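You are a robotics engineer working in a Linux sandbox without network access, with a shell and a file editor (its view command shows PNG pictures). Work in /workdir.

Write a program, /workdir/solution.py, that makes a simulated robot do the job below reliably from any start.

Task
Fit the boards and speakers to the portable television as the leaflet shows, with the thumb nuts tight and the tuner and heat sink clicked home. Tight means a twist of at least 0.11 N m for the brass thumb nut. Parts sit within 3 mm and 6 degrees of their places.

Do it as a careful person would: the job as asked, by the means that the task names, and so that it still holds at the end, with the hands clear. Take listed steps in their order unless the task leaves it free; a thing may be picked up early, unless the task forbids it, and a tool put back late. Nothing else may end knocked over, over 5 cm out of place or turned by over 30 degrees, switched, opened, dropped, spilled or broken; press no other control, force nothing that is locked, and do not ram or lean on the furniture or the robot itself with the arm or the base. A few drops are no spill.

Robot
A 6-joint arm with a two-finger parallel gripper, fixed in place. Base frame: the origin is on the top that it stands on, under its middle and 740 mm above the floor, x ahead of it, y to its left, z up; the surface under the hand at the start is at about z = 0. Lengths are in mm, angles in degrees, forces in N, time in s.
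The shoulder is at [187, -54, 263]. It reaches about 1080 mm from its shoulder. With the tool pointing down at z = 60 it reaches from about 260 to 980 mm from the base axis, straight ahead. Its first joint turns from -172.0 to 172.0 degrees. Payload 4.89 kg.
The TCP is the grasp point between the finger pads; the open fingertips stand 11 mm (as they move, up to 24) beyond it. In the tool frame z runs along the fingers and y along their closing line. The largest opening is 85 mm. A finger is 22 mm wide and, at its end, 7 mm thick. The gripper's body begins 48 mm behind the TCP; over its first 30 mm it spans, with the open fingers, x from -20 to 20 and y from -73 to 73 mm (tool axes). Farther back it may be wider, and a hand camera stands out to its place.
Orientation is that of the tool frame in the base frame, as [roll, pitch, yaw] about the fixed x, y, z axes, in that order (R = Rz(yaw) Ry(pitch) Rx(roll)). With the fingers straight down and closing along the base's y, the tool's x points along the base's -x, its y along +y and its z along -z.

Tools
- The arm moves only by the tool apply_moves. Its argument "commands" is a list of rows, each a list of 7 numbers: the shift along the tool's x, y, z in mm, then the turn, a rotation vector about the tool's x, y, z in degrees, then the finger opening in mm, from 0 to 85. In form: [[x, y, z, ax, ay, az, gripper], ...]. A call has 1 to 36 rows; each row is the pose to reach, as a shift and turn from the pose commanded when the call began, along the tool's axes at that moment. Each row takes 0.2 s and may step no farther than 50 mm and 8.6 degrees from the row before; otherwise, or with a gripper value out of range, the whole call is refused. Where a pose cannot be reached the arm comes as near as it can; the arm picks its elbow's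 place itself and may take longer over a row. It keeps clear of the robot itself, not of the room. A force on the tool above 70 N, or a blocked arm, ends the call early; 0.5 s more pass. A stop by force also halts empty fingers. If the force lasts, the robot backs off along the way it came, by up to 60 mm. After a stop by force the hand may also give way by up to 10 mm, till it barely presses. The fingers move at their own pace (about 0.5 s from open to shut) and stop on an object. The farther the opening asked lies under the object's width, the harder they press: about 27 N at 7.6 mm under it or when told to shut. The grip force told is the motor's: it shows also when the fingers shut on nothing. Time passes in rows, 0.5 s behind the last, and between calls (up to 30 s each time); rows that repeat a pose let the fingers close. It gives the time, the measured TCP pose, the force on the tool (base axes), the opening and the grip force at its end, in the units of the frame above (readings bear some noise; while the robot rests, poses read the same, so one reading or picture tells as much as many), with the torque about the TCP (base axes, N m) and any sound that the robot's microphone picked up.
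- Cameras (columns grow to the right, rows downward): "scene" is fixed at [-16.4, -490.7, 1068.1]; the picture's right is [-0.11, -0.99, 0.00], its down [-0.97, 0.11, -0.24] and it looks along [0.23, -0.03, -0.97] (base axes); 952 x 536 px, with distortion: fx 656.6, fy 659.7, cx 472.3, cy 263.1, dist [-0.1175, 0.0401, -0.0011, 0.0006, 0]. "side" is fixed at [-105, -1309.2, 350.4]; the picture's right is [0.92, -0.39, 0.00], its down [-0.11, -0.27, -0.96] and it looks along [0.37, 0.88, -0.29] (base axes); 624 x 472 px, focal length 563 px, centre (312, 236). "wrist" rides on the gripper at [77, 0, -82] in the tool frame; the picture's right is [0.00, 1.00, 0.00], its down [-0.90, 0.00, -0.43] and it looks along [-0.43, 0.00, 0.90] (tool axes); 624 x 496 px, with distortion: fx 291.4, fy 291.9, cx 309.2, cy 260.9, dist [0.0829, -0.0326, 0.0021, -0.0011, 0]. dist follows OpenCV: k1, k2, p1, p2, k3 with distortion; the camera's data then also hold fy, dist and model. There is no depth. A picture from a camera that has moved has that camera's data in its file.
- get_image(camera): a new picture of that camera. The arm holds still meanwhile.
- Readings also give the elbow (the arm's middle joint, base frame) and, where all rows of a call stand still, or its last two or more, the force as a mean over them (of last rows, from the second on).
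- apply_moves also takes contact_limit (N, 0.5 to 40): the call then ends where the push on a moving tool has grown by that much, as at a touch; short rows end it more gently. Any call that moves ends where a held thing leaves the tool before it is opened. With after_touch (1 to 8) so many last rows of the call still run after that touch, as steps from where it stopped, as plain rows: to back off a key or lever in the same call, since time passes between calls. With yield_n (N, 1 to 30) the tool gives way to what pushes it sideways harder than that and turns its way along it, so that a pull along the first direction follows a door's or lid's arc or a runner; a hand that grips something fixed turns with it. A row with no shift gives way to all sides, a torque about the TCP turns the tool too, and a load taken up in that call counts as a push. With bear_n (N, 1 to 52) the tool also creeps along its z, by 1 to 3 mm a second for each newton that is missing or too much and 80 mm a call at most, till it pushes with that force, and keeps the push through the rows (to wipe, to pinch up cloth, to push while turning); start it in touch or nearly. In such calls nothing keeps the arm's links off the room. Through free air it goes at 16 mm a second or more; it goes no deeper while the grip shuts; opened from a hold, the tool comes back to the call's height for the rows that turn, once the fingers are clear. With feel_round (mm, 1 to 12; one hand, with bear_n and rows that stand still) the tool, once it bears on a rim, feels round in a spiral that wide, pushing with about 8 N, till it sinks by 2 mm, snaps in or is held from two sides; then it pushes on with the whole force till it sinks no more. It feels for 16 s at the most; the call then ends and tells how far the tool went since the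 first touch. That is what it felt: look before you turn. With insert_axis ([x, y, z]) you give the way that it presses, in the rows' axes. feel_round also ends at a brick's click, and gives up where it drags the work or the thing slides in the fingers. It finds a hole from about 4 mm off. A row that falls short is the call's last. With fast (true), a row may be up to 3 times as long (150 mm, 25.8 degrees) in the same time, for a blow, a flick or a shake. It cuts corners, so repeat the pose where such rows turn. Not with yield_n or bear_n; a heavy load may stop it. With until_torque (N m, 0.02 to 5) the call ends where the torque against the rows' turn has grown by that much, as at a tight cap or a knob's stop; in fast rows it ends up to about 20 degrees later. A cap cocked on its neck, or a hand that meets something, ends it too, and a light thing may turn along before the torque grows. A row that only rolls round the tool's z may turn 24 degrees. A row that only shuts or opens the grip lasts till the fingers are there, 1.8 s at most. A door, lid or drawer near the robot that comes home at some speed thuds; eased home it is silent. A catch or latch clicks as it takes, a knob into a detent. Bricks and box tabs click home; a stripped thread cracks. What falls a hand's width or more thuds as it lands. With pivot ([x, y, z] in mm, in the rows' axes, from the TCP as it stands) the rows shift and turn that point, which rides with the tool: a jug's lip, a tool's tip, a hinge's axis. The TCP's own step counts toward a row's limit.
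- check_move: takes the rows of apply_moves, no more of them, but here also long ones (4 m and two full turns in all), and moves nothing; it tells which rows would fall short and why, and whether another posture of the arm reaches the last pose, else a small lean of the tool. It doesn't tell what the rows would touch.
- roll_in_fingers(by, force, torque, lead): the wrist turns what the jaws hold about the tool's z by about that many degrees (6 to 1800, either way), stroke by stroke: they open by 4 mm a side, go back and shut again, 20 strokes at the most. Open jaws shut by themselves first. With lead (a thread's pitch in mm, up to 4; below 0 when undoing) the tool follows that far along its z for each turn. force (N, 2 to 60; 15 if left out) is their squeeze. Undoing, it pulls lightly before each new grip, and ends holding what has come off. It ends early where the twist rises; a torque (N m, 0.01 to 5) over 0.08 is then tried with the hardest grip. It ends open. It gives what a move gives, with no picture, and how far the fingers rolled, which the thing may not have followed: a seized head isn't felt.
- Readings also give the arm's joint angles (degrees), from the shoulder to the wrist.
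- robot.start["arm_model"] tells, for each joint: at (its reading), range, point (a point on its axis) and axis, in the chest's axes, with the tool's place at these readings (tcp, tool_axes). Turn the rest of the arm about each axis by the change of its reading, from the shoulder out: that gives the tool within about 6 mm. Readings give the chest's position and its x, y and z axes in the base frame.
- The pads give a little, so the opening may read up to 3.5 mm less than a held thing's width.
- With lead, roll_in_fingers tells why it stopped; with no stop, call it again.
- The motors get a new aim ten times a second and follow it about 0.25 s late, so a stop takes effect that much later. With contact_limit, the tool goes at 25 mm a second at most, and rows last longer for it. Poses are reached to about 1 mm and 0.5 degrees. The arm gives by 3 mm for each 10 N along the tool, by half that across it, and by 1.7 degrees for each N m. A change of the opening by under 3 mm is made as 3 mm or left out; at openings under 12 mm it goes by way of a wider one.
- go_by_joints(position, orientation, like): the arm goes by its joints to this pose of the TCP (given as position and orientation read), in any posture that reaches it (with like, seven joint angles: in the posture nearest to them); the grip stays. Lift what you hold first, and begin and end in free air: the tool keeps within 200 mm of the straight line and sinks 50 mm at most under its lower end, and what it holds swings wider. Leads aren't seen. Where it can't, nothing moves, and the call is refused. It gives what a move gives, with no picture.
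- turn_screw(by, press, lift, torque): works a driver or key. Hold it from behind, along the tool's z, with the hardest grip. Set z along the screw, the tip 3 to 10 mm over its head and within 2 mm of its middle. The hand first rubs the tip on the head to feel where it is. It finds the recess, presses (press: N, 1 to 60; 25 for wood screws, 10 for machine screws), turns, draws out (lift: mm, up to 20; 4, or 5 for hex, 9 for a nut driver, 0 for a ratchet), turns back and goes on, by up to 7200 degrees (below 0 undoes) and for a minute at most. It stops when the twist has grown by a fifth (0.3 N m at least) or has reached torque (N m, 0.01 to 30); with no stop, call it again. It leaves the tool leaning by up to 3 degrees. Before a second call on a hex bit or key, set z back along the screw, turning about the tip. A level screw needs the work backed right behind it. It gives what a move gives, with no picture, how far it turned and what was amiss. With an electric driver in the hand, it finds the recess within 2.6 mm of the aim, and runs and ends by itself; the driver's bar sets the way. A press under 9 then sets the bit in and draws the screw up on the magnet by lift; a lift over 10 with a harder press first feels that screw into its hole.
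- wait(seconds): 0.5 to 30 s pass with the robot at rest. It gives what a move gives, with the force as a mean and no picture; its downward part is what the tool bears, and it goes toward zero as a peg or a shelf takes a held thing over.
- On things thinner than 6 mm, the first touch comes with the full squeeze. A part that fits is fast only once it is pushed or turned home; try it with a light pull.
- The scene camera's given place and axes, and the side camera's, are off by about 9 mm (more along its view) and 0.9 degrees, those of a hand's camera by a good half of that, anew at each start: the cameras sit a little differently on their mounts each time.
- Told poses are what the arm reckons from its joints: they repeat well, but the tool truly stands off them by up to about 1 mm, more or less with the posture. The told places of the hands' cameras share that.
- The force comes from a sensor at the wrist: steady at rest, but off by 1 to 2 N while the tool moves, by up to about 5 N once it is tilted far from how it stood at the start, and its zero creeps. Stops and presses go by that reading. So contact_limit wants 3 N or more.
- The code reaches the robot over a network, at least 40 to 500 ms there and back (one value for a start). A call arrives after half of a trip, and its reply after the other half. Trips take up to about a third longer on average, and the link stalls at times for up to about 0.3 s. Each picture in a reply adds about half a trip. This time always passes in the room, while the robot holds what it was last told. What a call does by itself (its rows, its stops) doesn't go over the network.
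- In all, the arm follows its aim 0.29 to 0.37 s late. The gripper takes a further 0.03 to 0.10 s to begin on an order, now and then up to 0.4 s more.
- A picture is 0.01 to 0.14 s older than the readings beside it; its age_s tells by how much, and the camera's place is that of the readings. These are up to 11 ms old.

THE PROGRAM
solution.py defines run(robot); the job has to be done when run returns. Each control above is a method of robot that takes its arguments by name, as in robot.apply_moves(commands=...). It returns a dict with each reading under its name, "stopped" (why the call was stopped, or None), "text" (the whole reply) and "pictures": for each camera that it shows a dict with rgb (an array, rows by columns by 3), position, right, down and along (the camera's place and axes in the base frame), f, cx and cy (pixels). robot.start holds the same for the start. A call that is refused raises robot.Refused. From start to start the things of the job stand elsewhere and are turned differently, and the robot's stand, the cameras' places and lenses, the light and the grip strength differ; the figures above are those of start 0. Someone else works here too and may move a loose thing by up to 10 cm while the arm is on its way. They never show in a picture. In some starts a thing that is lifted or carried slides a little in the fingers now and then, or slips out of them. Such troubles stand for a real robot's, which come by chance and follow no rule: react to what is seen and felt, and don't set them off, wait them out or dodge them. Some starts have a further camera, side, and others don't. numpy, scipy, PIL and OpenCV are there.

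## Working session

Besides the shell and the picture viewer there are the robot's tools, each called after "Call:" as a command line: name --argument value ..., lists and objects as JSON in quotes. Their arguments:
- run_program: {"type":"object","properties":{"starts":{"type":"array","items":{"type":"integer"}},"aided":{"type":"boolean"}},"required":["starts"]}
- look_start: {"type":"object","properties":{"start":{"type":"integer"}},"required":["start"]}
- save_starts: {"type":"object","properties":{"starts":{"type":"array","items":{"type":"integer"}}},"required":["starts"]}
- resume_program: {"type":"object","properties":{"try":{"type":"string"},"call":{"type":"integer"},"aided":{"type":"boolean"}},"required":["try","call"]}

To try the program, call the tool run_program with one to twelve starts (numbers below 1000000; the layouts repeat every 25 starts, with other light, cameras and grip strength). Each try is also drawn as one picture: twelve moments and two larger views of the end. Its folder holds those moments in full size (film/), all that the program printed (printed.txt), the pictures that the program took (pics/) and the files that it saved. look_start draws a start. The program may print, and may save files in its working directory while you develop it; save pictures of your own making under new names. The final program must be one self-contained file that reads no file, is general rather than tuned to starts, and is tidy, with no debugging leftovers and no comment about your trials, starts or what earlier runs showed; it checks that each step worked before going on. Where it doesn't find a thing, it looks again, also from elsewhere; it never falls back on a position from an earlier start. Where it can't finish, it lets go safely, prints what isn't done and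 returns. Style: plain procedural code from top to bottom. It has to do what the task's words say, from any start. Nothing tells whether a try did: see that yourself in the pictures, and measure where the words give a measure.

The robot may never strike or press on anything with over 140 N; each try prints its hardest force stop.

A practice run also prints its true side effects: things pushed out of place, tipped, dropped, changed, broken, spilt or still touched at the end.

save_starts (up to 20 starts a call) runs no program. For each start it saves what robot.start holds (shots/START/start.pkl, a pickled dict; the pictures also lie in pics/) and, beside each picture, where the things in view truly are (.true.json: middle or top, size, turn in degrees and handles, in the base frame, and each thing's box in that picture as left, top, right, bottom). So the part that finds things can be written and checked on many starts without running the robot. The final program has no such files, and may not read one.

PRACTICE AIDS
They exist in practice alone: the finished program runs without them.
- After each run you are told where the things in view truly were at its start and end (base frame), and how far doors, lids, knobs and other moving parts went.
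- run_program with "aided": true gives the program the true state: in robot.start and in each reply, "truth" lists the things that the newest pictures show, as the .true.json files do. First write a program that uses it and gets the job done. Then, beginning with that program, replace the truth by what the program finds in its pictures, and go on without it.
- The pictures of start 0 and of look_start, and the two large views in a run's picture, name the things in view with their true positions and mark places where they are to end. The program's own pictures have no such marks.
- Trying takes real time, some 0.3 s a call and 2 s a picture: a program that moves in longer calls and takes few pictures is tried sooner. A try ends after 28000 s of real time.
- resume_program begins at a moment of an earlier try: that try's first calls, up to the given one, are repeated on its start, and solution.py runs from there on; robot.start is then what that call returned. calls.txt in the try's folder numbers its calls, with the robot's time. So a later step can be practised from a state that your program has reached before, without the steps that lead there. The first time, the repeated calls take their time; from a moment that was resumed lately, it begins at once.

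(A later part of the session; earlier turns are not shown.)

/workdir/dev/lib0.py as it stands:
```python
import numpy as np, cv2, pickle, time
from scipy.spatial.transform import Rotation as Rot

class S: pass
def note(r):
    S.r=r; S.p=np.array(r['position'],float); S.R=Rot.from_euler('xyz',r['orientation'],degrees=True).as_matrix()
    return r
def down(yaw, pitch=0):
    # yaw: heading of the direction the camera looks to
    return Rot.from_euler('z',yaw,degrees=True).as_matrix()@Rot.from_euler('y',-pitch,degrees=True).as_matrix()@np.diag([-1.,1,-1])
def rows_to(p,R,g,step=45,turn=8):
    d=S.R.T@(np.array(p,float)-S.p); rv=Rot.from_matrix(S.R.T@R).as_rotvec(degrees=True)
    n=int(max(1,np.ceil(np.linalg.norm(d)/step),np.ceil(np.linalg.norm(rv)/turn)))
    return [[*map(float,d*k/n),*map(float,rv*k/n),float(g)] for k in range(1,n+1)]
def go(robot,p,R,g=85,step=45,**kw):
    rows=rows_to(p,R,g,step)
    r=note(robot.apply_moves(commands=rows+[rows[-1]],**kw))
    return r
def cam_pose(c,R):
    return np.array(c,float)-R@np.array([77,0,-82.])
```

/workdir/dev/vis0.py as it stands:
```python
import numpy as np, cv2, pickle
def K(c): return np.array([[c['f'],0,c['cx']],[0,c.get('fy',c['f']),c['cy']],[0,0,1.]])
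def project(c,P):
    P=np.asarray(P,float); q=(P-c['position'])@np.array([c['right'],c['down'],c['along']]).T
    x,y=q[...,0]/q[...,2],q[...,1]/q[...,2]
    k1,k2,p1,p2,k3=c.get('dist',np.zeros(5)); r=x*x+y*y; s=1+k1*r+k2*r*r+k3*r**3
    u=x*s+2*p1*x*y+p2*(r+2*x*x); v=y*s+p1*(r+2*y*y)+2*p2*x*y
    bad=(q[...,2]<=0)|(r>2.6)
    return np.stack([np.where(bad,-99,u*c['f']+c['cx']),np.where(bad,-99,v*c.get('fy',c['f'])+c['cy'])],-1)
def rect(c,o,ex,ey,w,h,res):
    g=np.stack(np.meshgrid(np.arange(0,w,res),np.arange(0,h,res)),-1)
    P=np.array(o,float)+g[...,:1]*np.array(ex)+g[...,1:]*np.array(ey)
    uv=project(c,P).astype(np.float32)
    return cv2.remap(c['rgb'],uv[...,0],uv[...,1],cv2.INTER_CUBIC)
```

```bash
cd /workdir; ls runs; cat runs/005*/printed.txt | cut -c1-150
```

```text
003_start21
004_start0
005_start0
tv [-0.05  0.2  -0.18] [ 0.   0.1 -0.1] None [-77.5, 5.1, 0.0, 115.5, 120.6, 90.1, -77.6] 85.0
tv [-0.22 -1.02 -0.38] [ 0.2 -0.1  0.3] None [-78.3, 1.4, 0.0, 119.4, 121.0, 89.8, -123.0] 85.0
tv [0.1  0.55 0.82] [-0.  0. -0.] None [-81.1, -1.6, 0.0, 122.3, 120.6, 90.0, -171.1] 85.0
tv [ 0.41  0.1  -0.66] [-0.1  0.1  0. ] None [-76.3, 12.0, 0.0, 119.8, 131.7, 90.0, -76.3] 85.0
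tv [-0.32 -0.18  0.02] [ 0.1 -0.2  0. ] None [-79.4, 7.3, 0.0, 113.1, 120.6, 89.9, -34.4] 85.0
tv [-0.1   0.35  0.12] [ 0.  -0.  -0.2] None [-82.4, 7.2, 0.0, 113.0, 120.2, 90.0, 7.4] 85.0
tv [ 0.82 -0.88  0.12] [ 0.2 -0.2  0. ] None [-85.0, 5.0, 0.0, 115.6, 120.5, 90.3, 50.0] 85.0
tv [-0.85  0.6   0.02] [-0.   0.2  0. ] None [-86.5, 0.9, 0.0, 119.9, 120.9, 89.8, 93.6] 85.0
tv [ 0.3  -0.45  0.29] [0.1 0.  0.3] None [-82.1, -0.8, 0.0, 102.9, 102.0, 90.1, 8.2] 85.0
tvnear [-0.04  1.    0.45] [ 0.1 -0.  -0.1] None [-73.4, 11.1, 0.0, 136.1, 147.2, 89.9, 106.5] 85.0
tvnear [ 0.56  0.   -0.65] [ 0.2  0.1 -0.2] None [-80.7, 26.5, 0.0, 111.9, 138.3, 89.9, 99.2] 85.0
tvnear [ 0.06  0.6  -0.25] [ 0.1  0.1 -0.2] None [-91.4, 23.4, 0.0, 117.4, 140.6, 89.9, 88.4] 85.0
tvnear [-0.04 -0.4  -0.45] [-0.4 -0.   0.3] None [-92.1, 6.0, 0.0, 143.4, 149.8, 90.0, 88.2] 85.0
tvnear [ 0.3   0.06 -0.45] [ 0.   0.1 -0.1] None [-71.7, 14.2, 0.0, 131.9, 146.0, 90.0, 18.2] 85.0
tvnear [-0.1  -0.04 -0.35] [ 0.   0.2 -0.1] None [-79.2, 29.0, 0.0, 107.7, 136.5, 90.0, 10.8] 85.0
tvnear [-0.1  -0.04  0.95] [-0.1  0.1 -0.1] None [-89.4, 25.5, 0.0, 113.4, 138.8, 89.9, 0.5] 85.0
tvnear [ 1.1   0.56 -1.45] [ 0.  -0.4  0.4] None [-88.9, 8.9, 0.0, 139.8, 149.1, 90.0, 1.6] 85.0
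tvnear [-0.16 -0.1   0.55] [-0.1  0.2 -0.2] None [-68.3, 13.7, 0.0, 132.4, 146.0, 90.2, -68.5] 85.0
tvnear [-0.16 -0.3  -0.75] [-0.1  0.2 -0.1] None [-76.8, 28.2, 0.0, 109.2, 137.2, 90.1, -76.9] 85.0
tvnear [0.14 1.   0.05] [ 0.  -0.1  0.3] None [-87.3, 24.3, 0.0, 115.8, 140.1, 89.9, -87.0] 85.0
tvnear [ 0.14 -0.2  -0.15] [ 0.1 -0.1 -0.2] None [-86.1, 7.6, 0.0, 141.1, 148.8, 89.9, -86.2] 85.0
tv [-0.85 -0.5   0.02] [-0.   0.  -0.2] None [-77.7, 5.0, 0.0, 115.5, 120.6, 90.0, -77.9] 85.0
sink [-0.9  -0.1  -0.85] [ 0.  -0.2  0.4] None [-74.0, 46.2, 0.0, 82.0, 128.2, 89.8, -73.6] 85.0
sink [-0.1  -0.4   0.35] [ 0.1 -0.  -0.2] None [-76.3, 47.5, 0.0, 79.1, 126.6, 90.1, 13.5] 85.0
tuner [0.5  0.8  0.15] [-0.2  0.2  0.1] None [-72.2, 58.3, 0.0, 57.3, 115.4, 90.2, -72.1] 85.0
tuner [-0.47 -0.53 -0.15] [ 0.  -0.3  0.1] None [-73.2, 60.1, 0.0, 53.8, 114.2, 89.9, -28.1] 85.0
spk [0.   0.2  0.05] [-0.1  0.2 -0.2] None [-78.8, 53.0, 0.0, 67.2, 120.1, 90.2, -79.0] 85.0
spk [ 0.2  -0.9   0.25] [0.  0.1 0. ] None [-81.0, 55.2, 0.0, 62.9, 117.9, 90.0, 9.0] 85.0
nut [-0.6   0.4   0.25] [0.  0.1 0. ] None [-85.2, 54.0, 0.0, 67.0, 120.9, 89.9, 4.8] 85.0
nut [ 0.5   0.1  -0.35] [ 0.1 -0.3  0. ] None [-83.1, 51.8, 0.0, 71.6, 123.5, 89.7, -83.1] 85.0
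spacer [-0.1   0.1   0.45] [0.2 0.1 0.1] None [-95.9, 37.2, 0.0, 100.7, 138.0, 90.1, -95.8] 85.0
spacer [ 0.3  -0.   -0.55] [ 0.1  0.3 -0.3] None [-97.9, 39.6, 0.0, 95.9, 135.2, 90.1, -8.1] 85.0
spacer [ 0.1   0.4  -0.45] [-0.2 -0.1  0.2] None [-100.6, 36.9, 0.0, 101.4, 138.5, 90.1, 79.6] 85.0
mid [-53.75 -15.6  -71.78] [-8.00e-02  8.00e-02 -8.87e+01] None [-95.8, 28.6, 0.0, 101.1, 129.8, 90.1, 175.5] 85.0
fingers [  30.4 -134.5   -6.7] [-8.00e-02  8.00e-02 -8.88e+01] None [-95.9, 28.5, 0.0, 101.4, 129.9, 90.1, 175.3] 85.0
fingers [  29.5 -133.5   -6.5] [  0.39  -0.23 -88.8 ] None [-96.2, 28.3, 0.0, 101.7, 130.0, 89.6, 175.0] 69.8
fingers [  28.4 -133.3   -6.7] [  0.39  -0.23 -88.3 ] None [-96.3, 28.3, 0.0, 101.7, 130.0, 89.6, 175.4] 55.4
fingers [  27.6 -132.1   -5.5] [  0.39  -0.23 -88.3 ] None [-96.4, 28.1, 0.0, 101.9, 130.0, 89.6, 175.3] 40.2
fingers [  26.8 -130.9   -5.7] [  0.39  -0.23 -88.3 ] None [-96.5, 28.0, 0.0, 102.1, 130.1, 89.6, 175.2] 25.4
fingers [  25.8 -130.9   -6. ] [  0.79  -0.61 -87.8 ] None [-96.8, 27.9, 0.0, 102.2, 130.1, 89.1, 175.4] 12.1
fingers [  24.9 -130.    -6. ] [  0.79  -0.61 -87.8 ] None [-96.9, 27.8, 0.0, 102.4, 130.2, 89.1, 175.3] 0.0
mid [-170.65 -257.9   -71.18] [  1.19  -0.84 -87.7 ] None [-97.1, 27.5, 0.0, 102.9, 130.5, 88.7, 175.1] 85.0
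boards [-185.3 -405.6   15.7] [  1.19  -0.84 -87.7 ] None [-97.1, 27.3, 0.0, 103.3, 130.6, 88.7, 175.1] 85.0
boards [-184.2 -399.5   16. ] [  1.31  -0.35 -47.7 ] None [-97.1, 26.7, 0.0, 104.3, 131.0, 88.7, 175.1] 85.0
boards [-214.3 -467.    15.8] [  1.59  -1.21 -87.2 ] None [-97.4, 26.3, 0.0, 104.9, 131.3, 88.2, 175.4] 85.0
boards [-212.  -457.4   15.8] [  1.78  -0.55 -47.2 ] None [-97.3, 25.3, 0.0, 106.5, 132.0, 88.2, 175.5] 85.0
boards [-251.9 -523.4   15.6] [  2.07  -1.51 -87.19] None [-97.5, 24.9, 0.0, 107.3, 132.2, 87.7, 175.2] 85.0
boards [-249.6 -512.8   15.2] [  2.29  -0.66 -47.2 ] None [-97.4, 23.8, 0.0, 109.1, 133.0, 87.7, 175.3] 85.0
boards [-330.7 -379.6   13.3] [  2.47  -1.89 -87.19] None [-97.7, 23.5, 0.0, 109.5, 133.1, 87.2, 175.1] 85.0
boards [-329.  -376.7   13.3] [  2.76  -0.87 -47.3 ] None [-97.5, 23.2, 0.0, 110.1, 133.3, 87.2, 175.2] 85.0
boards [-197.6 -414.9  -85.8] [  2.47  -1.89 -87.19] None [-97.6, 22.9, 0.0, 110.5, 133.4, 87.2, 175.2] 85.0
boards [-185.8 -386.2  -80.4] [3.29 0.47 2.29] None [-96.9, 19.3, 0.0, 114.9, 134.3, 86.7, 175.4] 85.0
boards [-145.1 -308.6   18.6] [3.3  0.44 1.29] None [-96.0, 16.6, 0.0, 119.1, 135.8, 86.7, 175.3] 85.0
boards [-123.6 -366.9   16.3] [3.3  0.22 0.59] None [-95.2, 12.5, 0.0, 125.2, 137.7, 86.7, 175.5] 85.0
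high [-163.8 -166.8 -252.8] [  2.76  -2.42 -89.38] None [-95.2, 12.4, 0.0, 125.1, 137.4, 86.7, 175.5] 85.0
high [-114.5 -164.8 -300.7] [ -5.03   5.47 -89.22] None [-95.3, 11.9, 0.0, 125.4, 137.1, 86.7, 175.4] 85.0
high [-115.7   84.3 -298.6] [ -4.59   5.13 -88.74] None [-95.7, 11.6, 0.0, 125.3, 136.8, 86.2, 175.4] 85.0
high [-115.9  282.1 -296.6] [ -4.59   5.13 -88.74] None [-95.7, 11.6, 0.0, 124.9, 136.4, 86.2, 175.4] 85.0
high [ -36.9  282.4 -295.8] [ -15.01   -6.5  -177.69] None [-96.1, 11.4, 0.0, 125.0, 136.3, 85.7, 175.0] 85.0
```

```bash
cd /workdir && python3 - <<'EOF'
import sys; sys.path.insert(0,'/workdir/dev')
from vis0 import *
from scipy.spatial.transform import Rotation as Rot
out=pickle.load(open('/workdir/runs/005_start0/out.pkl','rb'))
for i in (0,3,7,12,25):
    o=out[i];R=Rot.from_euler('xyz',o['r']['orientation'],degrees=True).as_matrix();c=o['c']
    print(R.T@(c['position']-o['r']['position']),R.T@c['along'],R.T@c['right'],c['age_s'])
ims=[o['c']['rgb'][:,:,::-1] for o in out]
sel=[22,23,24,25,26,27,28,29,30,31,9,14]
cv2.imwrite('/workdir/pics/a.png',np.vstack([np.hstack([ims[i] for i in sel[k*3:k*3+3]]) for k in range(4)]))
EOF
```

```text
[ 76.34323387  -0.66700476 -81.26687976] [-4.31474722e-01 -6.50316817e-04  9.02148309e-01] [-1.64532601e-03  9.99998651e-01 -2.87163853e-06] 0.125
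[ 76.24230289  -0.75781187 -81.46850294] [-4.31075552e-01  1.25102095e-04  9.02350599e-01] [-6.96159211e-04  1.00000232e+00 -4.55886661e-04] 0.14
[ 77.68436561   0.9        -81.32932645] [-4.30852594e-01 -1.00000000e-04  9.02401542e-01] [-9.98946712e-04  1.00000000e+00 -3.03488824e-04] 0.126
[ 78.00207237   0.75776214 -81.09668613] [-4.30376822e-01 -7.47907283e-04  9.02616775e-01] [-1.16394844e-03  1.00004151e+00  3.81559381e-04] 0.132
[ 7.57292036e+01 -6.22056100e-02 -8.15976339e+01] [-4.29512956e-01 -3.02777160e-04  9.03061293e-01] [-1.36750554e-03  9.99994317e-01 -2.92843805e-04] 0.127
```

View /workdir/pics/a.png

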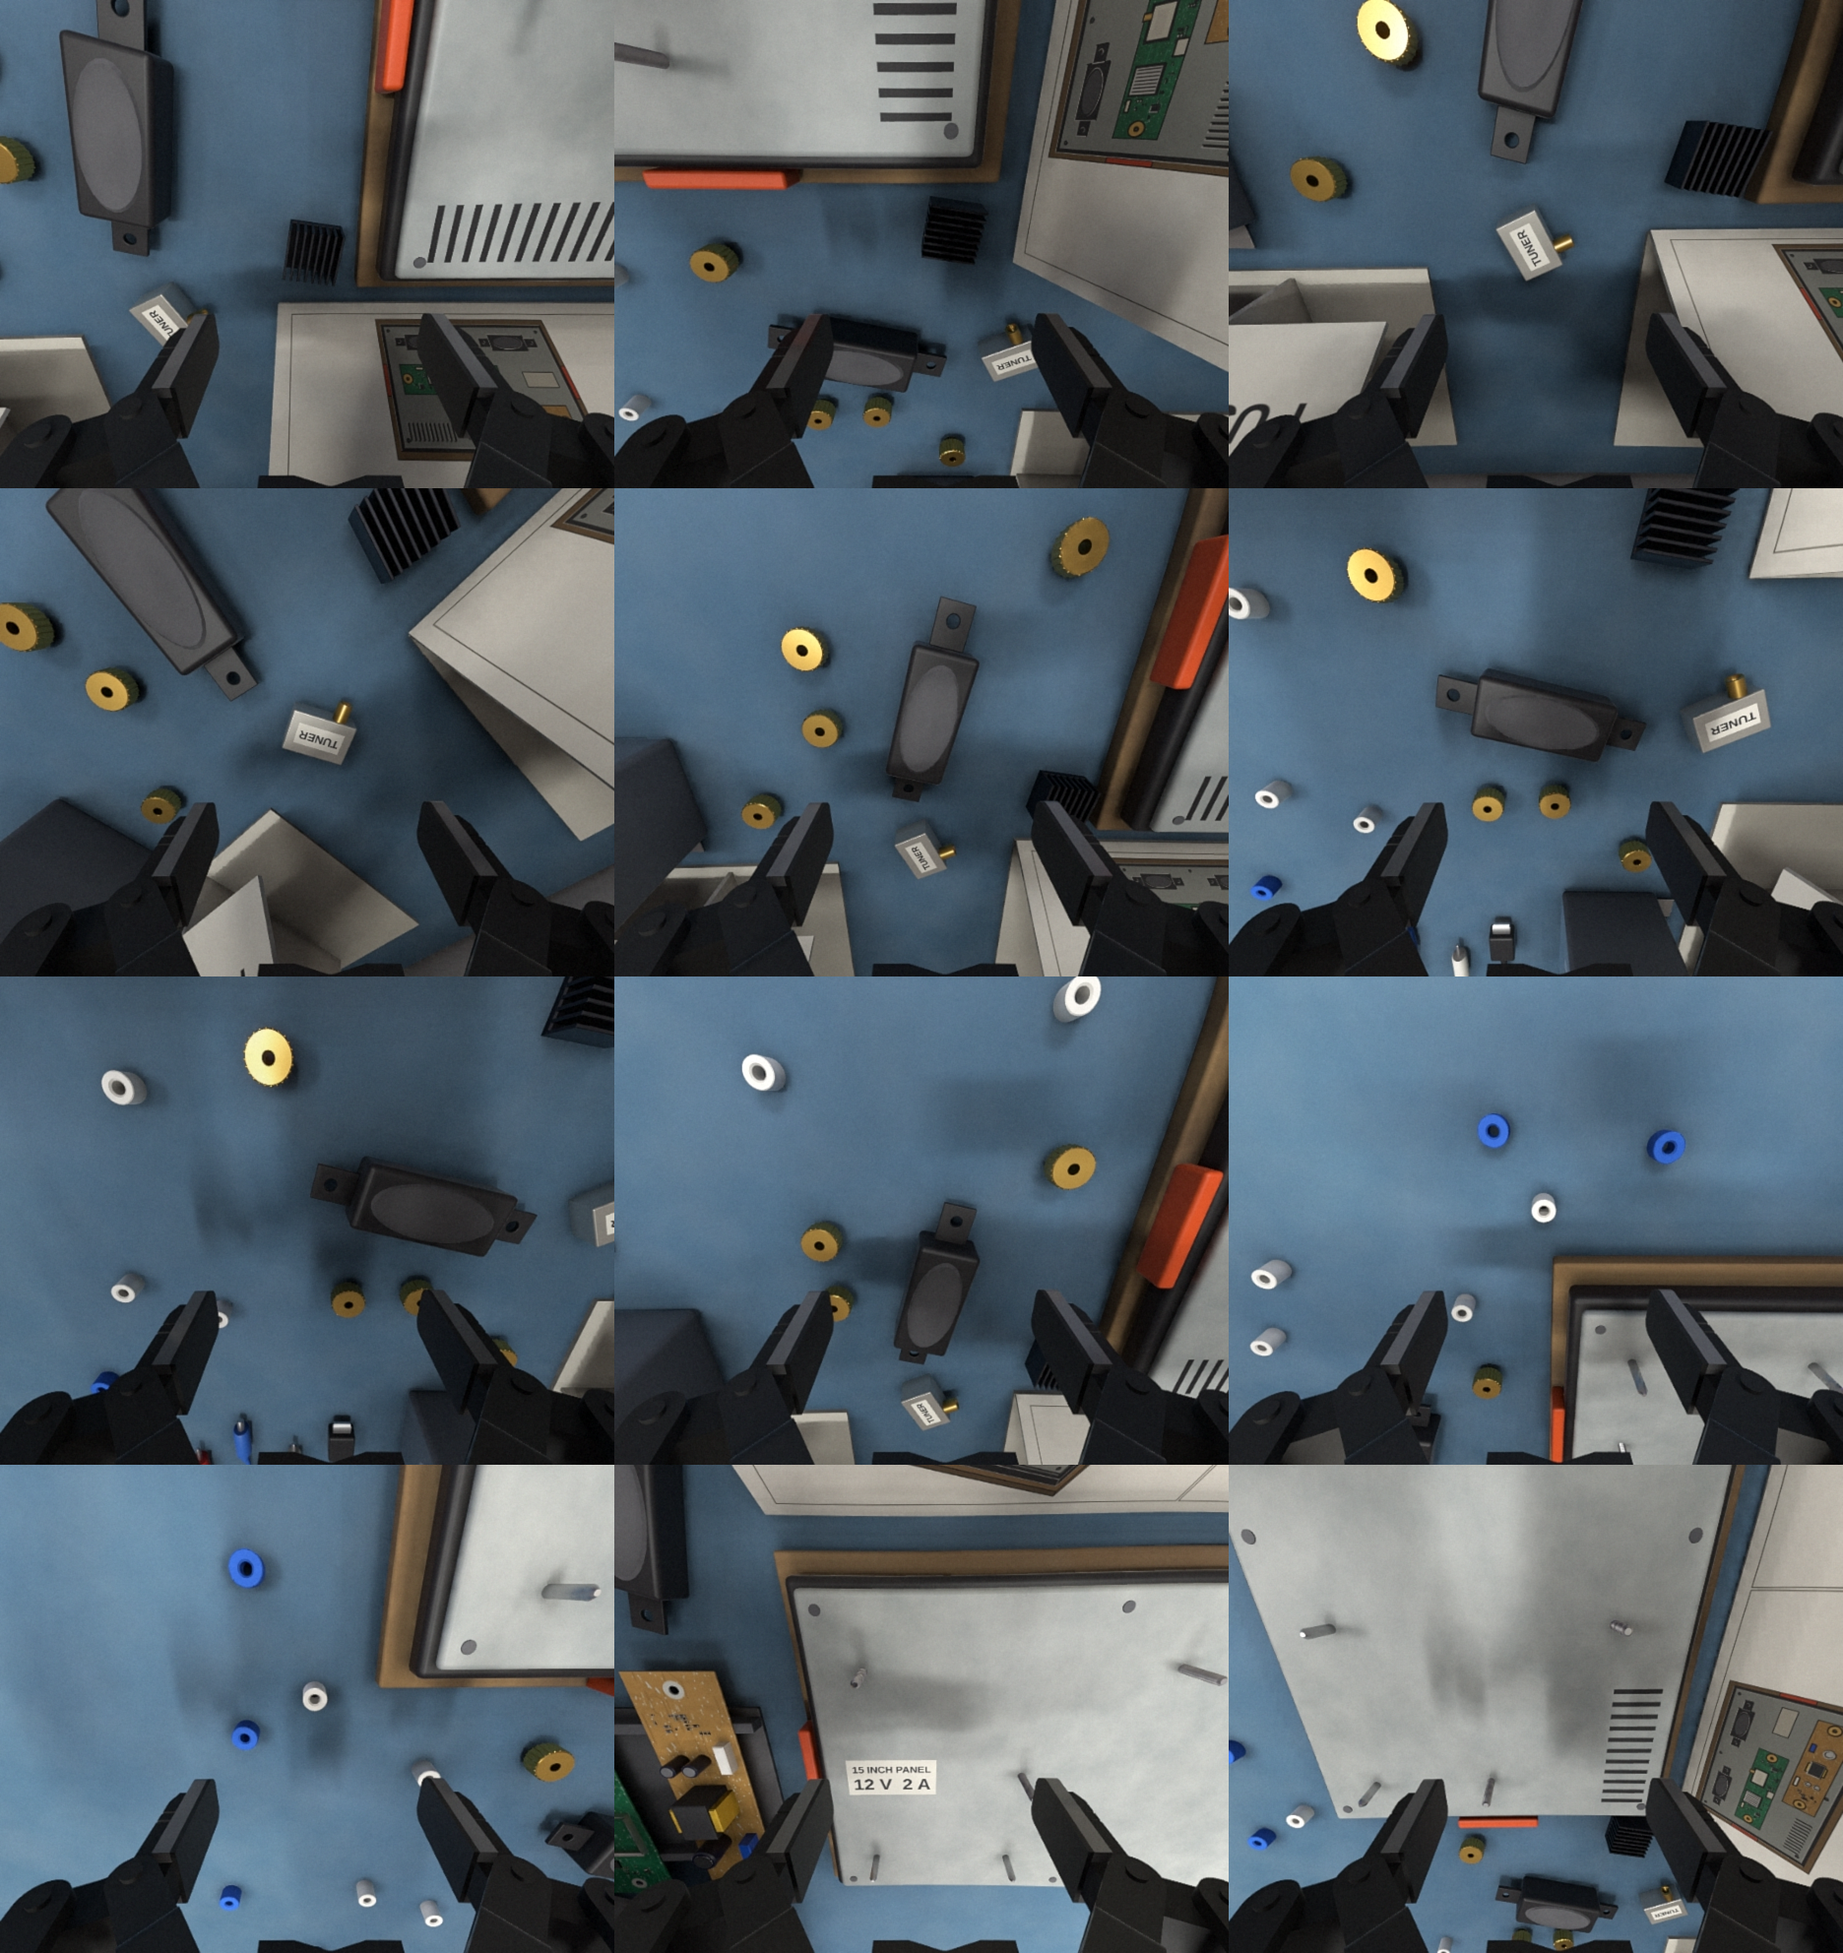

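```bash
cd /workdir && python3 - <<'EOF'
import sys; sys.path.insert(0,'/workdir/dev')
from vis0 import *
from scipy.spatial.transform import Rotation as Rot
out=pickle.load(open('/workdir/runs/005_start0/out.pkl','rb'))
for o in out[:34]:
    R=Rot.from_euler('xyz',o['r']['orientation'],degrees=True).as_matrix();c=o['c']
    print(o['tag'],o['r']['position'],np.round(c['position']-o['r']['position']-R@[77,0,-82],2))
ims=[rect(out[i]['c'],[420,-230,28],[0,-1,0],[-1,0,0],420,310,.5)[:,:,::-1] for i in (0,2,5,7)]
cv2.imwrite('/workdir/pics/a.png',np.vstack([np.hstack(ims[k*2:k*2+2]) for k in range(2)]))
EOF
```

```text
tv [293.2, -434.8, 244.9] [ 0.66 -0.67 -0.73]
tv [282.7, -411.1, 244.7] [ 1.03 -0.44 -0.46]
tv [258.1, -399.2, 245.9] [ 0.7 -0.7 -0.5]
tv [303.4, -434.9, 175.1] [ 0.76 -0.76 -0.53]
tv [282.6, -460.1, 245.1] [ 0.75 -0.65 -0.73]
tv [257.9, -469.9, 245.2] [ 0.87 -1.   -0.2 ]
tv [233.9, -460.8, 245.2] [ 0.35 -0.75 -0.53]
tv [221.9, -434.4, 245.1] [ 0.69 -0.9  -0.67]
tv [258.3, -454.0, 364.2] [ 0.75 -1.   -0.7 ]
tvnear [301.1, -339.0, 108.2] [ 0.6  -0.19 -0.8 ]
tvnear [281.7, -520.0, 107.1] [ 0.84 -0.68 -0.53]
tvnear [181.2, -519.4, 107.5] [ 1.04 -0.83 -0.53]
tvnear [181.1, -350.4, 107.3] [ 1.   -0.77 -0.9 ]
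tvnear [320.3, -358.8, 107.3] [ 0.73 -0.86 -0.43]
tvnear [299.9, -538.9, 107.4] [ 0.63 -0.61 -0.57]
tvnear [199.9, -538.9, 108.7] [ 0.68 -0.96 -0.53]
tvnear [201.1, -368.3, 106.3] [ 0.96 -0.97 -0.26]
tvnear [338.7, -340.1, 108.3] [ 0.81 -0.59 -0.67]
tvnear [318.7, -520.3, 107.0] [ 0.81 -0.62 -0.67]
tvnear [219.0, -519.0, 107.8] [ 0.94 -0.9  -0.57]
tvnear [219.0, -350.2, 107.6] [ 0.74 -0.57 -0.57]
tv [292.4, -435.5, 245.1] [ 0.9  -0.43 -0.6 ]
sink [386.8, -650.1, 73.1] [ 0.98 -0.64 -0.63]
sink [361.9, -676.1, 74.3] [ 0.93 -0.6  -0.4 ]
tuner [436.2, -734.2, 74.1] [ 0.71 -0.85 -0.37]
tuner [427.7, -753.7, 73.8] [ 0.85 -0.95 -0.4 ]
spk [341.7, -736.8, 79.0] [ 1.01 -0.59 -0.57]
spk [316.2, -763.6, 79.2] [ 0.9  -1.06 -0.53]
nut [259.4, -765.3, 69.2] [ 0.8  -0.56 -0.53]
nut [286.2, -739.9, 68.6] [ 1.23 -0.84 -0.6 ]
spacer [129.6, -630.9, 69.4] [ 0.96 -0.62 -0.53]
spacer [104.3, -656.7, 68.4] [ 0.66 -0.97 -0.3 ]
spacer [78.4, -630.6, 68.5] [ 0.86 -0.62 -0.66]
mid [131.5, -615.6, 143.3] [ 0.7  -0.32 -0.6 ]
```

View /workdir/pics/a.png

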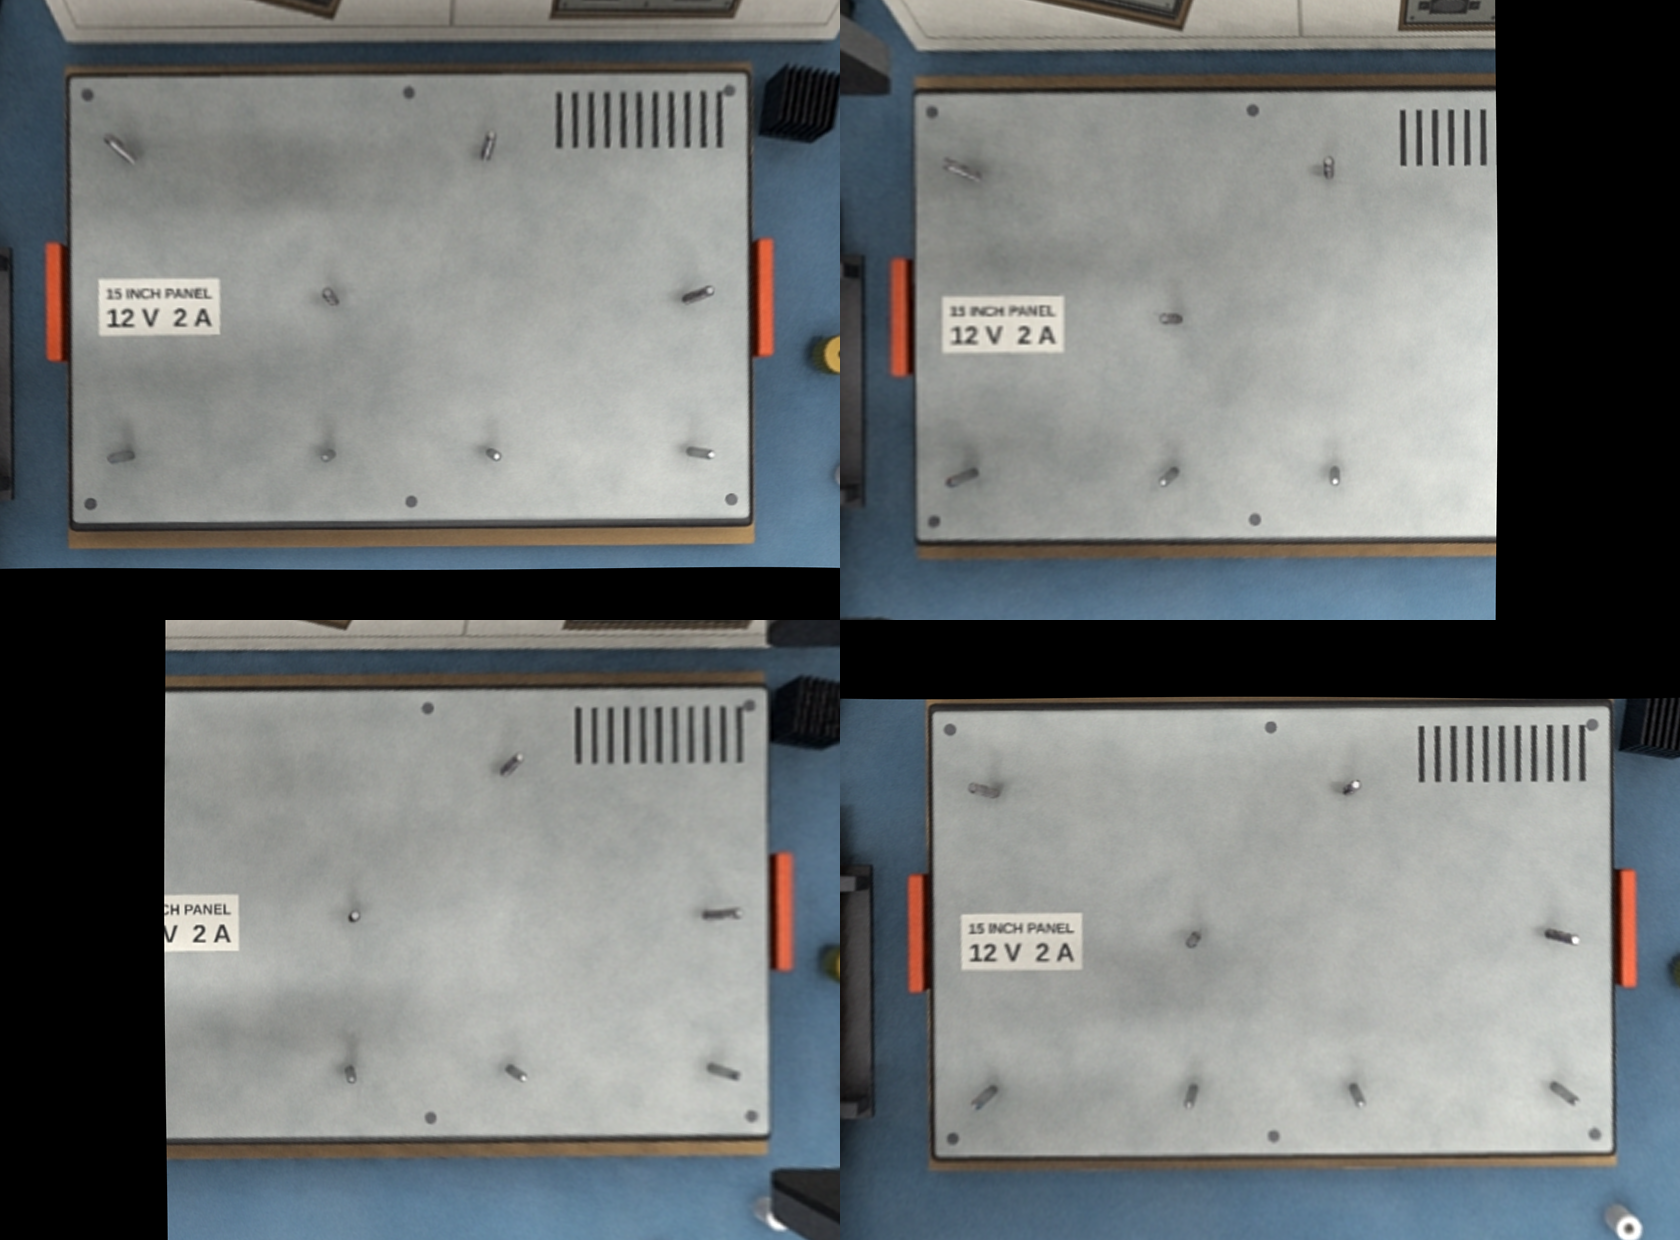

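```bash
cd /workdir && cat > dev/ba.py <<'EOF'
import sys; sys.path.insert(0,'/workdir/dev')
from vis0 import *
from scipy.spatial.transform import Rotation as Rot
from scipy.optimize import least_squares
out=pickle.load(open('/workdir/runs/005_start0/out.pkl','rb'))
def corrected(c,x):
    A=np.array([c['right'],c['down'],c['along']]).T
    U,_,V=np.linalg.svd(A);A=U@V
    B=A@Rot.from_rotvec(x[3:6],degrees=True).as_matrix()
    d=dict(c);d['position']=c['position']+A@x[:3];d['right'],d['down'],d['along']=B.T
    if len(x)>6:
        d['f']=c['f']+x[6];d['fy']=c['fy']+x[6]+x[9];d['cx']=c['cx']+x[7];d['cy']=c['cy']+x[8];d['dist']=c['dist']+np.r_[x[10:12]/100,0,0,0]
    return d
px=[(88,95),(409,92),(730,90),(90,503),(411,501),(731,499)]
P=np.array([[420-v/2-5,-230-u/2,28] for u,v in px])
def dot(c,p,w):
    res=.2;h=w+6
    im=rect(c,p+[-h,-h,0],[1,0,0],[0,1,0],2*h+.01,2*h+.01,res).astype(np.float32).mean(2)
    if im.min()<1: return None
    yy,xx=np.mgrid[-23:24,-23:24]*res;r=np.hypot(xx,yy)
    t=np.clip((r-3)/.8+.5,0,1).astype(np.float32);m=(r<4.6).astype(np.float32)
    s=cv2.matchTemplate(im,t,cv2.TM_CCOEFF_NORMED,mask=m);s=np.nan_to_num(s)
    j,i=np.unravel_index(s.argmax(),s.shape)
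    if s[j,i]<.85 or not(0<i<s.shape[1]-1 and 0<j<s.shape[0]-1):return None
    di=(s[j,i-1]-s[j,i+1])/2/(s[j,i-1]-2*s[j,i]+s[j,i+1]);dj=(s[j-1,i]-s[j+1,i])/2/(s[j-1,i]-2*s[j,i]+s[j+1,i])
    return project(c,p+[-h+(i+di+23)*res,-h+(j+dj+23)*res,0])
def solve(n,mode='cam'):
    global P
    x=np.zeros(n)
    for w in (9,3):
        obs=[]
        cs=[]
        for k,o in enumerate(out[:22]):
            c=dict(o['c'])
            if mode=='tcp':
                R=Rot.from_euler('xyz',o['r']['orientation'],degrees=True).as_matrix();c['position']=o['r']['position']+R@[77,0,-82]
            cs.append(c)
            for i,p in enumerate(P):
                u=dot(corrected(c,x),p,w)
                if u is not None: obs.append((k,i,u))
        def f(z):
            Q=z[n:].reshape(-1,3);cc=[corrected(c,z[:n]) for c in cs]
            return np.concatenate([project(cc[k],Q[i])-u for k,i,u in obs])
        r=least_squares(f,np.r_[x,P.ravel()],loss='soft_l1',f_scale=.3)
        x=r.x[:n];P=r.x[n:].reshape(-1,3)
    print(mode,len(obs),'rms',np.sqrt(np.mean(r.fun**2)),np.median(abs(r.fun)),np.round(x,2));print(np.round(P,2))
    return x,obs,r.fun.reshape(-1,2)
if __name__=='__main__':
    solve(6,'tcp')
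    solve(12)
    x,obs,e=solve(6)
    for k in range(22):print(k,np.round([e[j] for j,o in enumerate(obs) if o[0]==k],2).tolist())
    pickle.dump((x,P),open('/workdir/dev/cal0.pkl','wb'))
EOF
python3 dev/ba.py
```

```text
tcp 82 rms 0.23067245336699696 0.13254339117462166 [-4.75  0.41 -9.93 -0.05 -0.21  0.32]
[[ 369.32 -279.82   38.79]
 [ 369.31 -439.94   38.67]
 [ 369.34 -599.95   39.  ]
 [ 165.28 -279.89   38.77]
 [ 165.29 -439.82   38.74]
 [ 165.31 -599.84   38.73]]
cam 82 rms 0.25928457928342796 0.10559950431397169 [-4.790e+00  1.373e+01 -3.819e+01  4.000e-02 -2.400e-01  2.900e-01
 -0.000e+00 -2.600e-01 -6.100e-01  7.000e-02 -7.000e-02  2.000e-02]
[[ 370.01 -280.45   69.52]
 [ 370.12 -440.57   69.42]
 [ 370.32 -600.88   69.44]
 [ 165.92 -280.42   69.3 ]
 [ 165.99 -440.59   69.32]
 [ 166.   -600.81   69.31]]
cam 5 rms 0.10137527304056575 0.050368952425259295 [-15.12  23.91 -51.02   0.47   3.31  -4.51]
[[ 379.02 -281.46   62.85]
 [ 333.98 -401.45   73.11]
 [ 370.32 -600.88   69.44]
 [ 165.92 -280.42   69.3 ]
 [ 166.8  -449.91   85.59]
 [ 166.   -600.81   69.31]]
0 [[-0.2, 0.09]]
1 [[-0.02, 0.07]]
2 [[0.03, -0.03]]
3 []
4 [[0.02, 0.0]]
5 []
6 []
7 []
8 []
9 []
10 []
11 []
12 []
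13 []
14 []
15 []
16 []
17 []
18 []
19 []
20 []
21 [[0.16, -0.15]]
```

```bash
cd /workdir && python3 - <<'EOF'
import json,glob,pickle,numpy as np
np.set_printoptions(suppress=True,linewidth=200)
for i in range(25):
    th={}
    for f in glob.glob(f'shots/{i}/pics/*.true.json'):
        for t in json.load(open(f))['things']:
            th[(t['name'],tuple(t['centre']))]=t
    s={}
    for (n,c),t in th.items(): s.setdefault(n.split()[1][:4],[]).append(int(np.hypot(c[0]-60,c[1])))
    print(i,{k:sorted(v) for k,v in sorted(s.items())})
for i in (0,1,12):
    m=pickle.load(open(f'shots/{i}/start.pkl','rb'))['arm_model'];print(m)
print([t for t in json.load(open('shots/11/pics/000_scene.true.json'))['things'] if 'tun' in t['name']])
EOF
```

```text
0 {'bush': [570, 655, 798, 877], 'sign': [194], 'spac': [632, 691, 796, 824], 'spea': [399, 780], 'supp': [248], 'thum': [694, 830, 841, 905]}
1 {'bush': [515, 590, 624, 764], 'sign': [239], 'spac': [474, 523, 668, 846], 'spea': [451, 754], 'supp': [254], 'thum': [612, 652, 679, 792]}
2 {'bush': [490, 579, 650, 806], 'sign': [276], 'spac': [585, 625, 655, 720], 'spea': [405, 807], 'supp': [257], 'thum': [673, 741, 755, 818]}
3 {'bush': [524, 569, 654, 765], 'sign': [275], 'spac': [557, 635, 670, 698], 'spea': [437, 784], 'supp': [257], 'thum': [669, 706, 827, 840]}
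4 {'bush': [454, 492, 543, 659], 'sign': [228], 'spac': [402, 419, 540, 635], 'spea': [351, 669], 'supp': [174], 'thum': [500, 645, 713, 729]}
5 {'bush': [500, 620, 723, 752], 'sign': [254], 'spac': [568, 588, 651, 691], 'spea': [371, 636], 'supp': [174], 'thum': [547, 652, 662, 768]}
6 {'bush': [562, 629, 722, 776], 'sign': [225], 'spac': [593, 639, 683, 838], 'spea': [366, 758], 'supp': [257], 'thum': [775, 826, 848, 879]}
7 {'bush': [529, 671, 677, 767], 'sign': [225], 'spac': [516, 629, 632, 722], 'spea': [462, 794], 'supp': [257], 'thum': [703, 730, 785, 868]}
8 {'bush': [542, 544, 703, 726], 'sign': [194], 'spac': [588, 590, 752, 821], 'spea': [340, 827], 'supp': [248], 'thum': [732, 778, 783, 865]}
9 {'bush': [697, 732, 739, 842], 'sign': [236], 'spac': [595, 680, 712, 857], 'spea': [450, 803], 'supp': [285], 'thum': [710, 727, 754, 863]}
10 {'bush': [571, 716, 753, 766], 'sign': [247], 'spac': [616, 673, 834, 844], 'spea': [420, 838], 'supp': [285], 'thum': [666, 756, 877, 902]}
11 {'bush': [314, 377, 401, 446], 'sign': [1000], 'spac': [171, 283, 360, 471], 'spea': [516, 1044], 'supp': [857], 'thum': [332, 483, 572], 'tune': [529]}
12 {'bush': [356, 432, 475, 551], 'sign': [1039], 'spac': [388, 471, 490, 561], 'spea': [552, 1034], 'supp': [952], 'thum': [423, 449, 482, 625]}
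13 {'bush': [722, 750, 773, 830], 'sign': [266], 'spac': [559, 687, 715, 893], 'spea': [534, 825], 'supp': [285], 'thum': [737, 794, 895, 933]}
14 {'bush': [346, 412, 480, 564], 'sign': [376], 'spac': [399, 418, 442, 458], 'spea': [567, 636], 'supp': [264], 'thum': [527, 593, 670, 686]}
15 {'bush': [615, 663, 715, 794], 'sign': [279], 'spac': [478, 613, 618, 726], 'spea': [529, 801], 'supp': [254], 'thum': [563, 685, 692, 838]}
16 {'bush': [377, 442, 547, 565], 'sign': [314], 'spac': [336, 386, 426, 518], 'spea': [432, 684], 'supp': [264], 'thum': [518, 562, 601, 642]}
17 {'bush': [659, 696, 716, 755], 'sign': [176], 'spac': [585, 598, 826, 855], 'spea': [410, 766], 'supp': [215], 'thum': [680, 709, 717, 854]}
18 {'bush': [307, 405, 424, 442], 'sign': [314], 'spac': [407, 449, 520, 580], 'spea': [533, 600], 'supp': [264], 'thum': [501, 593, 630, 701]}
19 {'bush': [488, 587, 704, 849], 'sign': [189], 'spac': [636, 646, 647, 836], 'spea': [420, 760], 'supp': [196], 'thum': [647, 686, 701, 785]}
20 {'bush': [574, 590, 762, 810], 'sign': [194], 'spac': [632, 709, 797, 837], 'spea': [350, 815], 'supp': [248], 'thum': [710, 875, 901, 916]}
21 {'bush': [512, 663, 670, 692], 'sign': [258], 'spac': [546, 703, 756, 858], 'spea': [465, 870], 'supp': [368], 'thum': [671, 731, 863, 885]}
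22 {'bush': [529, 618, 622, 728], 'sign': [254], 'spac': [476, 595, 676, 676], 'spea': [428, 781], 'supp': [254], 'thum': [630, 661, 748, 796]}
23 {'bush': [604, 647, 669, 789], 'sign': [194], 'spac': [745, 751, 758, 839], 'spea': [405, 845], 'supp': [248], 'thum': [810, 850, 896, 907]}
24 {'bush': [642, 706, 744, 878], 'sign': [237], 'spac': [715, 791, 805, 863], 'spea': [468, 839], 'supp': [285], 'thum': [603, 752, 798, 886]}
{'at': [-112.89, 13.53, 0.0, 88.42, 101.96, 90.0, -112.92], 'range': [[-170.0, 170.0], [-95.0, 112.0], [0.0, 0.0], [2.0, 164.0], [-66.0, 273.0], [-170.0, 170.0], [-175.0, 175.0]], 'point': [[60.0, 0.0, 0.0], [187.1, -53.7, 0.0], [187.1, -53.7, 0.0], [27.8, -94.3, 413.2], [-121.4, -447.6, 332.1], [-4.4, -497.0, 332.1], [-43.3, -589.2, 232.1]], 'axis': [[0.0, 0.0, 1.0], [0.9213, -0.3889, 0.0], [0.0, 0.0, 0.0], [0.9213, -0.3889, 0.0], [-0.9213, 0.3889, 0.0], [0.3889, 0.9213, -0.0003], [-0.0001, -0.0003, -1.0]], 'slides': [False, False, False, False, False, False, False], 'tcp': [-43.3, -589.2, 90.1], 'tool_axes': [[-1.0, -0.0005, 0.0001], [-0.0005, 1.0, -0.0003], [-0.0001, -0.0003, -1.0]]}
{'at': [-5.93, -17.89, 0.0, 119.72, 101.83, 90.01, -5.93], 'range': [[-170.0, 170.0], [-95.0, 112.0], [0.0, 0.0], [2.0, 164.0], [-66.0, 273.0], [-170.0, 170.0], [-175.0, 175.0]], 'point': [[60.0, 0.0, 0.0], [74.3, 137.3, 0.0], [74.3, 137.3, 0.0], [-69.1, 20.5, 404.5], [312.5, -19.2, 324.1], [325.6, 107.1, 324.1], [425.1, 96.8, 224.1]], 'axis': [[0.0, 0.0, 1.0], [0.1034, 0.9946, 0.0], [0.0, 0.0, 0.0], [0.1034, 0.9946, 0.0], [-0.1034, -0.9946, 0.0], [-0.9946, 0.1034, 0.0], [0.0, -0.0001, -1.0]], 'slides': [False, False, False, False, False, False, False], 'tcp': [425.1, 96.8, 82.1], 'tool_axes': [[-1.0, 0.0001, 0.0], [0.0001, 1.0, -0.0001], [0.0, -0.0001, -1.0]]}
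{'at': [-42.48, -4.03, 0.0, 116.68, 112.68, 90.01, -42.5], 'range': [[-170.0, 170.0], [-95.0, 112.0], [0.0, 0.0], [2.0, 164.0], [-66.0, 273.0], [-170.0, 170.0], [-175.0, 175.0]], 'point': [[60.0, 0.0, 0.0], [153.2, 101.8, 0.0], [153.2, 101.8, 0.0], [42.7, 25.3, 424.0], [309.5, -219.0, 273.0], [395.3, -125.3, 273.0], [469.1, -192.9, 173.1]], 'axis': [[0.0, 0.0, 1.0], [0.6753, 0.7376, 0.0], [0.0, 0.0, 0.0], [0.6753, 0.7376, 0.0], [-0.6753, -0.7376, 0.0], [-0.7376, 0.6753, -0.0005], [0.0003, -0.0004, -1.0]], 'slides': [False, False, False, False, False, False, False], 'tcp': [469.1, -192.9, 31.0], 'tool_axes': [[-1.0, -0.0003, -0.0003], [-0.0003, 1.0, -0.0004], [0.0003, -0.0004, -1.0]]}
[{'name': 'silver tuner', 'centre': [380.0, -422.0, 8.0], 'size': [36.0, 34.0, 16.0], 'yaw': 86.0, 'tilt': 0, 'foot_top_z': [0.0, 16.0], 'box': [442, 174, 460, 188]}]
```

```bash
cd /workdir && cat > dev/kin0.py <<'EOF'
Z=np.array([0,0,1.])
def ik(p,R,side=1):
    z=R[:,2];W=p-242*z-[60,0,263];r=np.hypot(W[0],W[1])
    if r<128:return None
    j1=np.arctan2(W[1],W[0])-np.arcsin(127/r)
    a=np.array([np.cos(j1),np.sin(j1),0]);l=np.cross(Z,a)
    j6=side*np.arccos(np.clip(z@l,-1,1));m=(z-np.cos(j6)*l)/np.sin(j6)
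    ph=np.arctan2(-m@a,-m[2]);n=-np.cos(ph)*a+np.sin(ph)*Z
    w=W+100*n;u,v=w@a,w[2];c=(u*u+v*v-425**2-392**2)/(2*425*392)
    if abs(c)>1:return None
    j4=np.arccos(c);j2=np.arctan2(u,v)-np.arctan2(392*np.sin(j4),425+392*c)
    j7=np.arctan2(np.cross(n,R[:,0])@z,n@R[:,0])
    q=np.degrees([j1,j2,0,j4,j2+j4-ph,j6,j7]);q[4]=(q[4]+76)%360-76;q[0]=(q[0]+180)%360-180
    return q
def row(p,R,g=85):
    return [*map(float,S.R.T@(np.array(p,float)-S.p)),*map(float,Rot.from_matrix(S.R.T@R).as_rotvec(degrees=True)),g]
EOF
cat > dev/e3.py <<'EOF'
def run(robot):
    note(robot.start)
    print(ik(S.p,S.R),robot.start['joint angles'])
    go(robot,[400,-200,250],down(0))
    for k in range(4):
        r=note(robot.apply_moves(commands=[row([400,-200,250],down(0))]*2));print('fine',r['position'],r['orientation'])
    for d in (.2,.2,.2,.5,-.3,-.3):
        r=note(robot.apply_moves(commands=[[d,0,0,0,0,0,85]]*2));print('step',d,r['position'],r['orientation'])
    for k in range(3):
        r=note(robot.wait(seconds=.5));print('wait',r['position'],r['orientation'],r['contact_force'])
    def probe(side,yaws):
        for yaw in yaws:
            for x in (330,300,270,250,232,210,190):
                p=np.array([x,-40,40.]);R=down(yaw)
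                r=robot.check_move(commands=[row([400,-200,200],down(0 if side>0 else 180) if abs(yaw)!=90 else R),row([x,-40,200],R),row(p,R)])
                q=ik(p,R,side)
                print(side,yaw,x,None if q is None else np.round(q),r['text'].replace('\n',' | ')[:400])
        print(r.keys())
    probe(1,(0,90))
    p=np.array([400,-200,250.]);R=down(180)
    q=ik(p,R,-1);print(q)
    r=note(robot.go_by_joints(position=p.tolist(),orientation=Rot.from_matrix(R).as_euler('xyz',degrees=True).tolist(),like=q.tolist()))
    print(r['text'])
    robot.get_image(camera='scene');robot.get_image(camera='side')
    probe(-1,(180,90,-90))
EOF
cat dev/lib0.py dev/kin0.py dev/e3.py > solution.py
```

```text
(no output)
```

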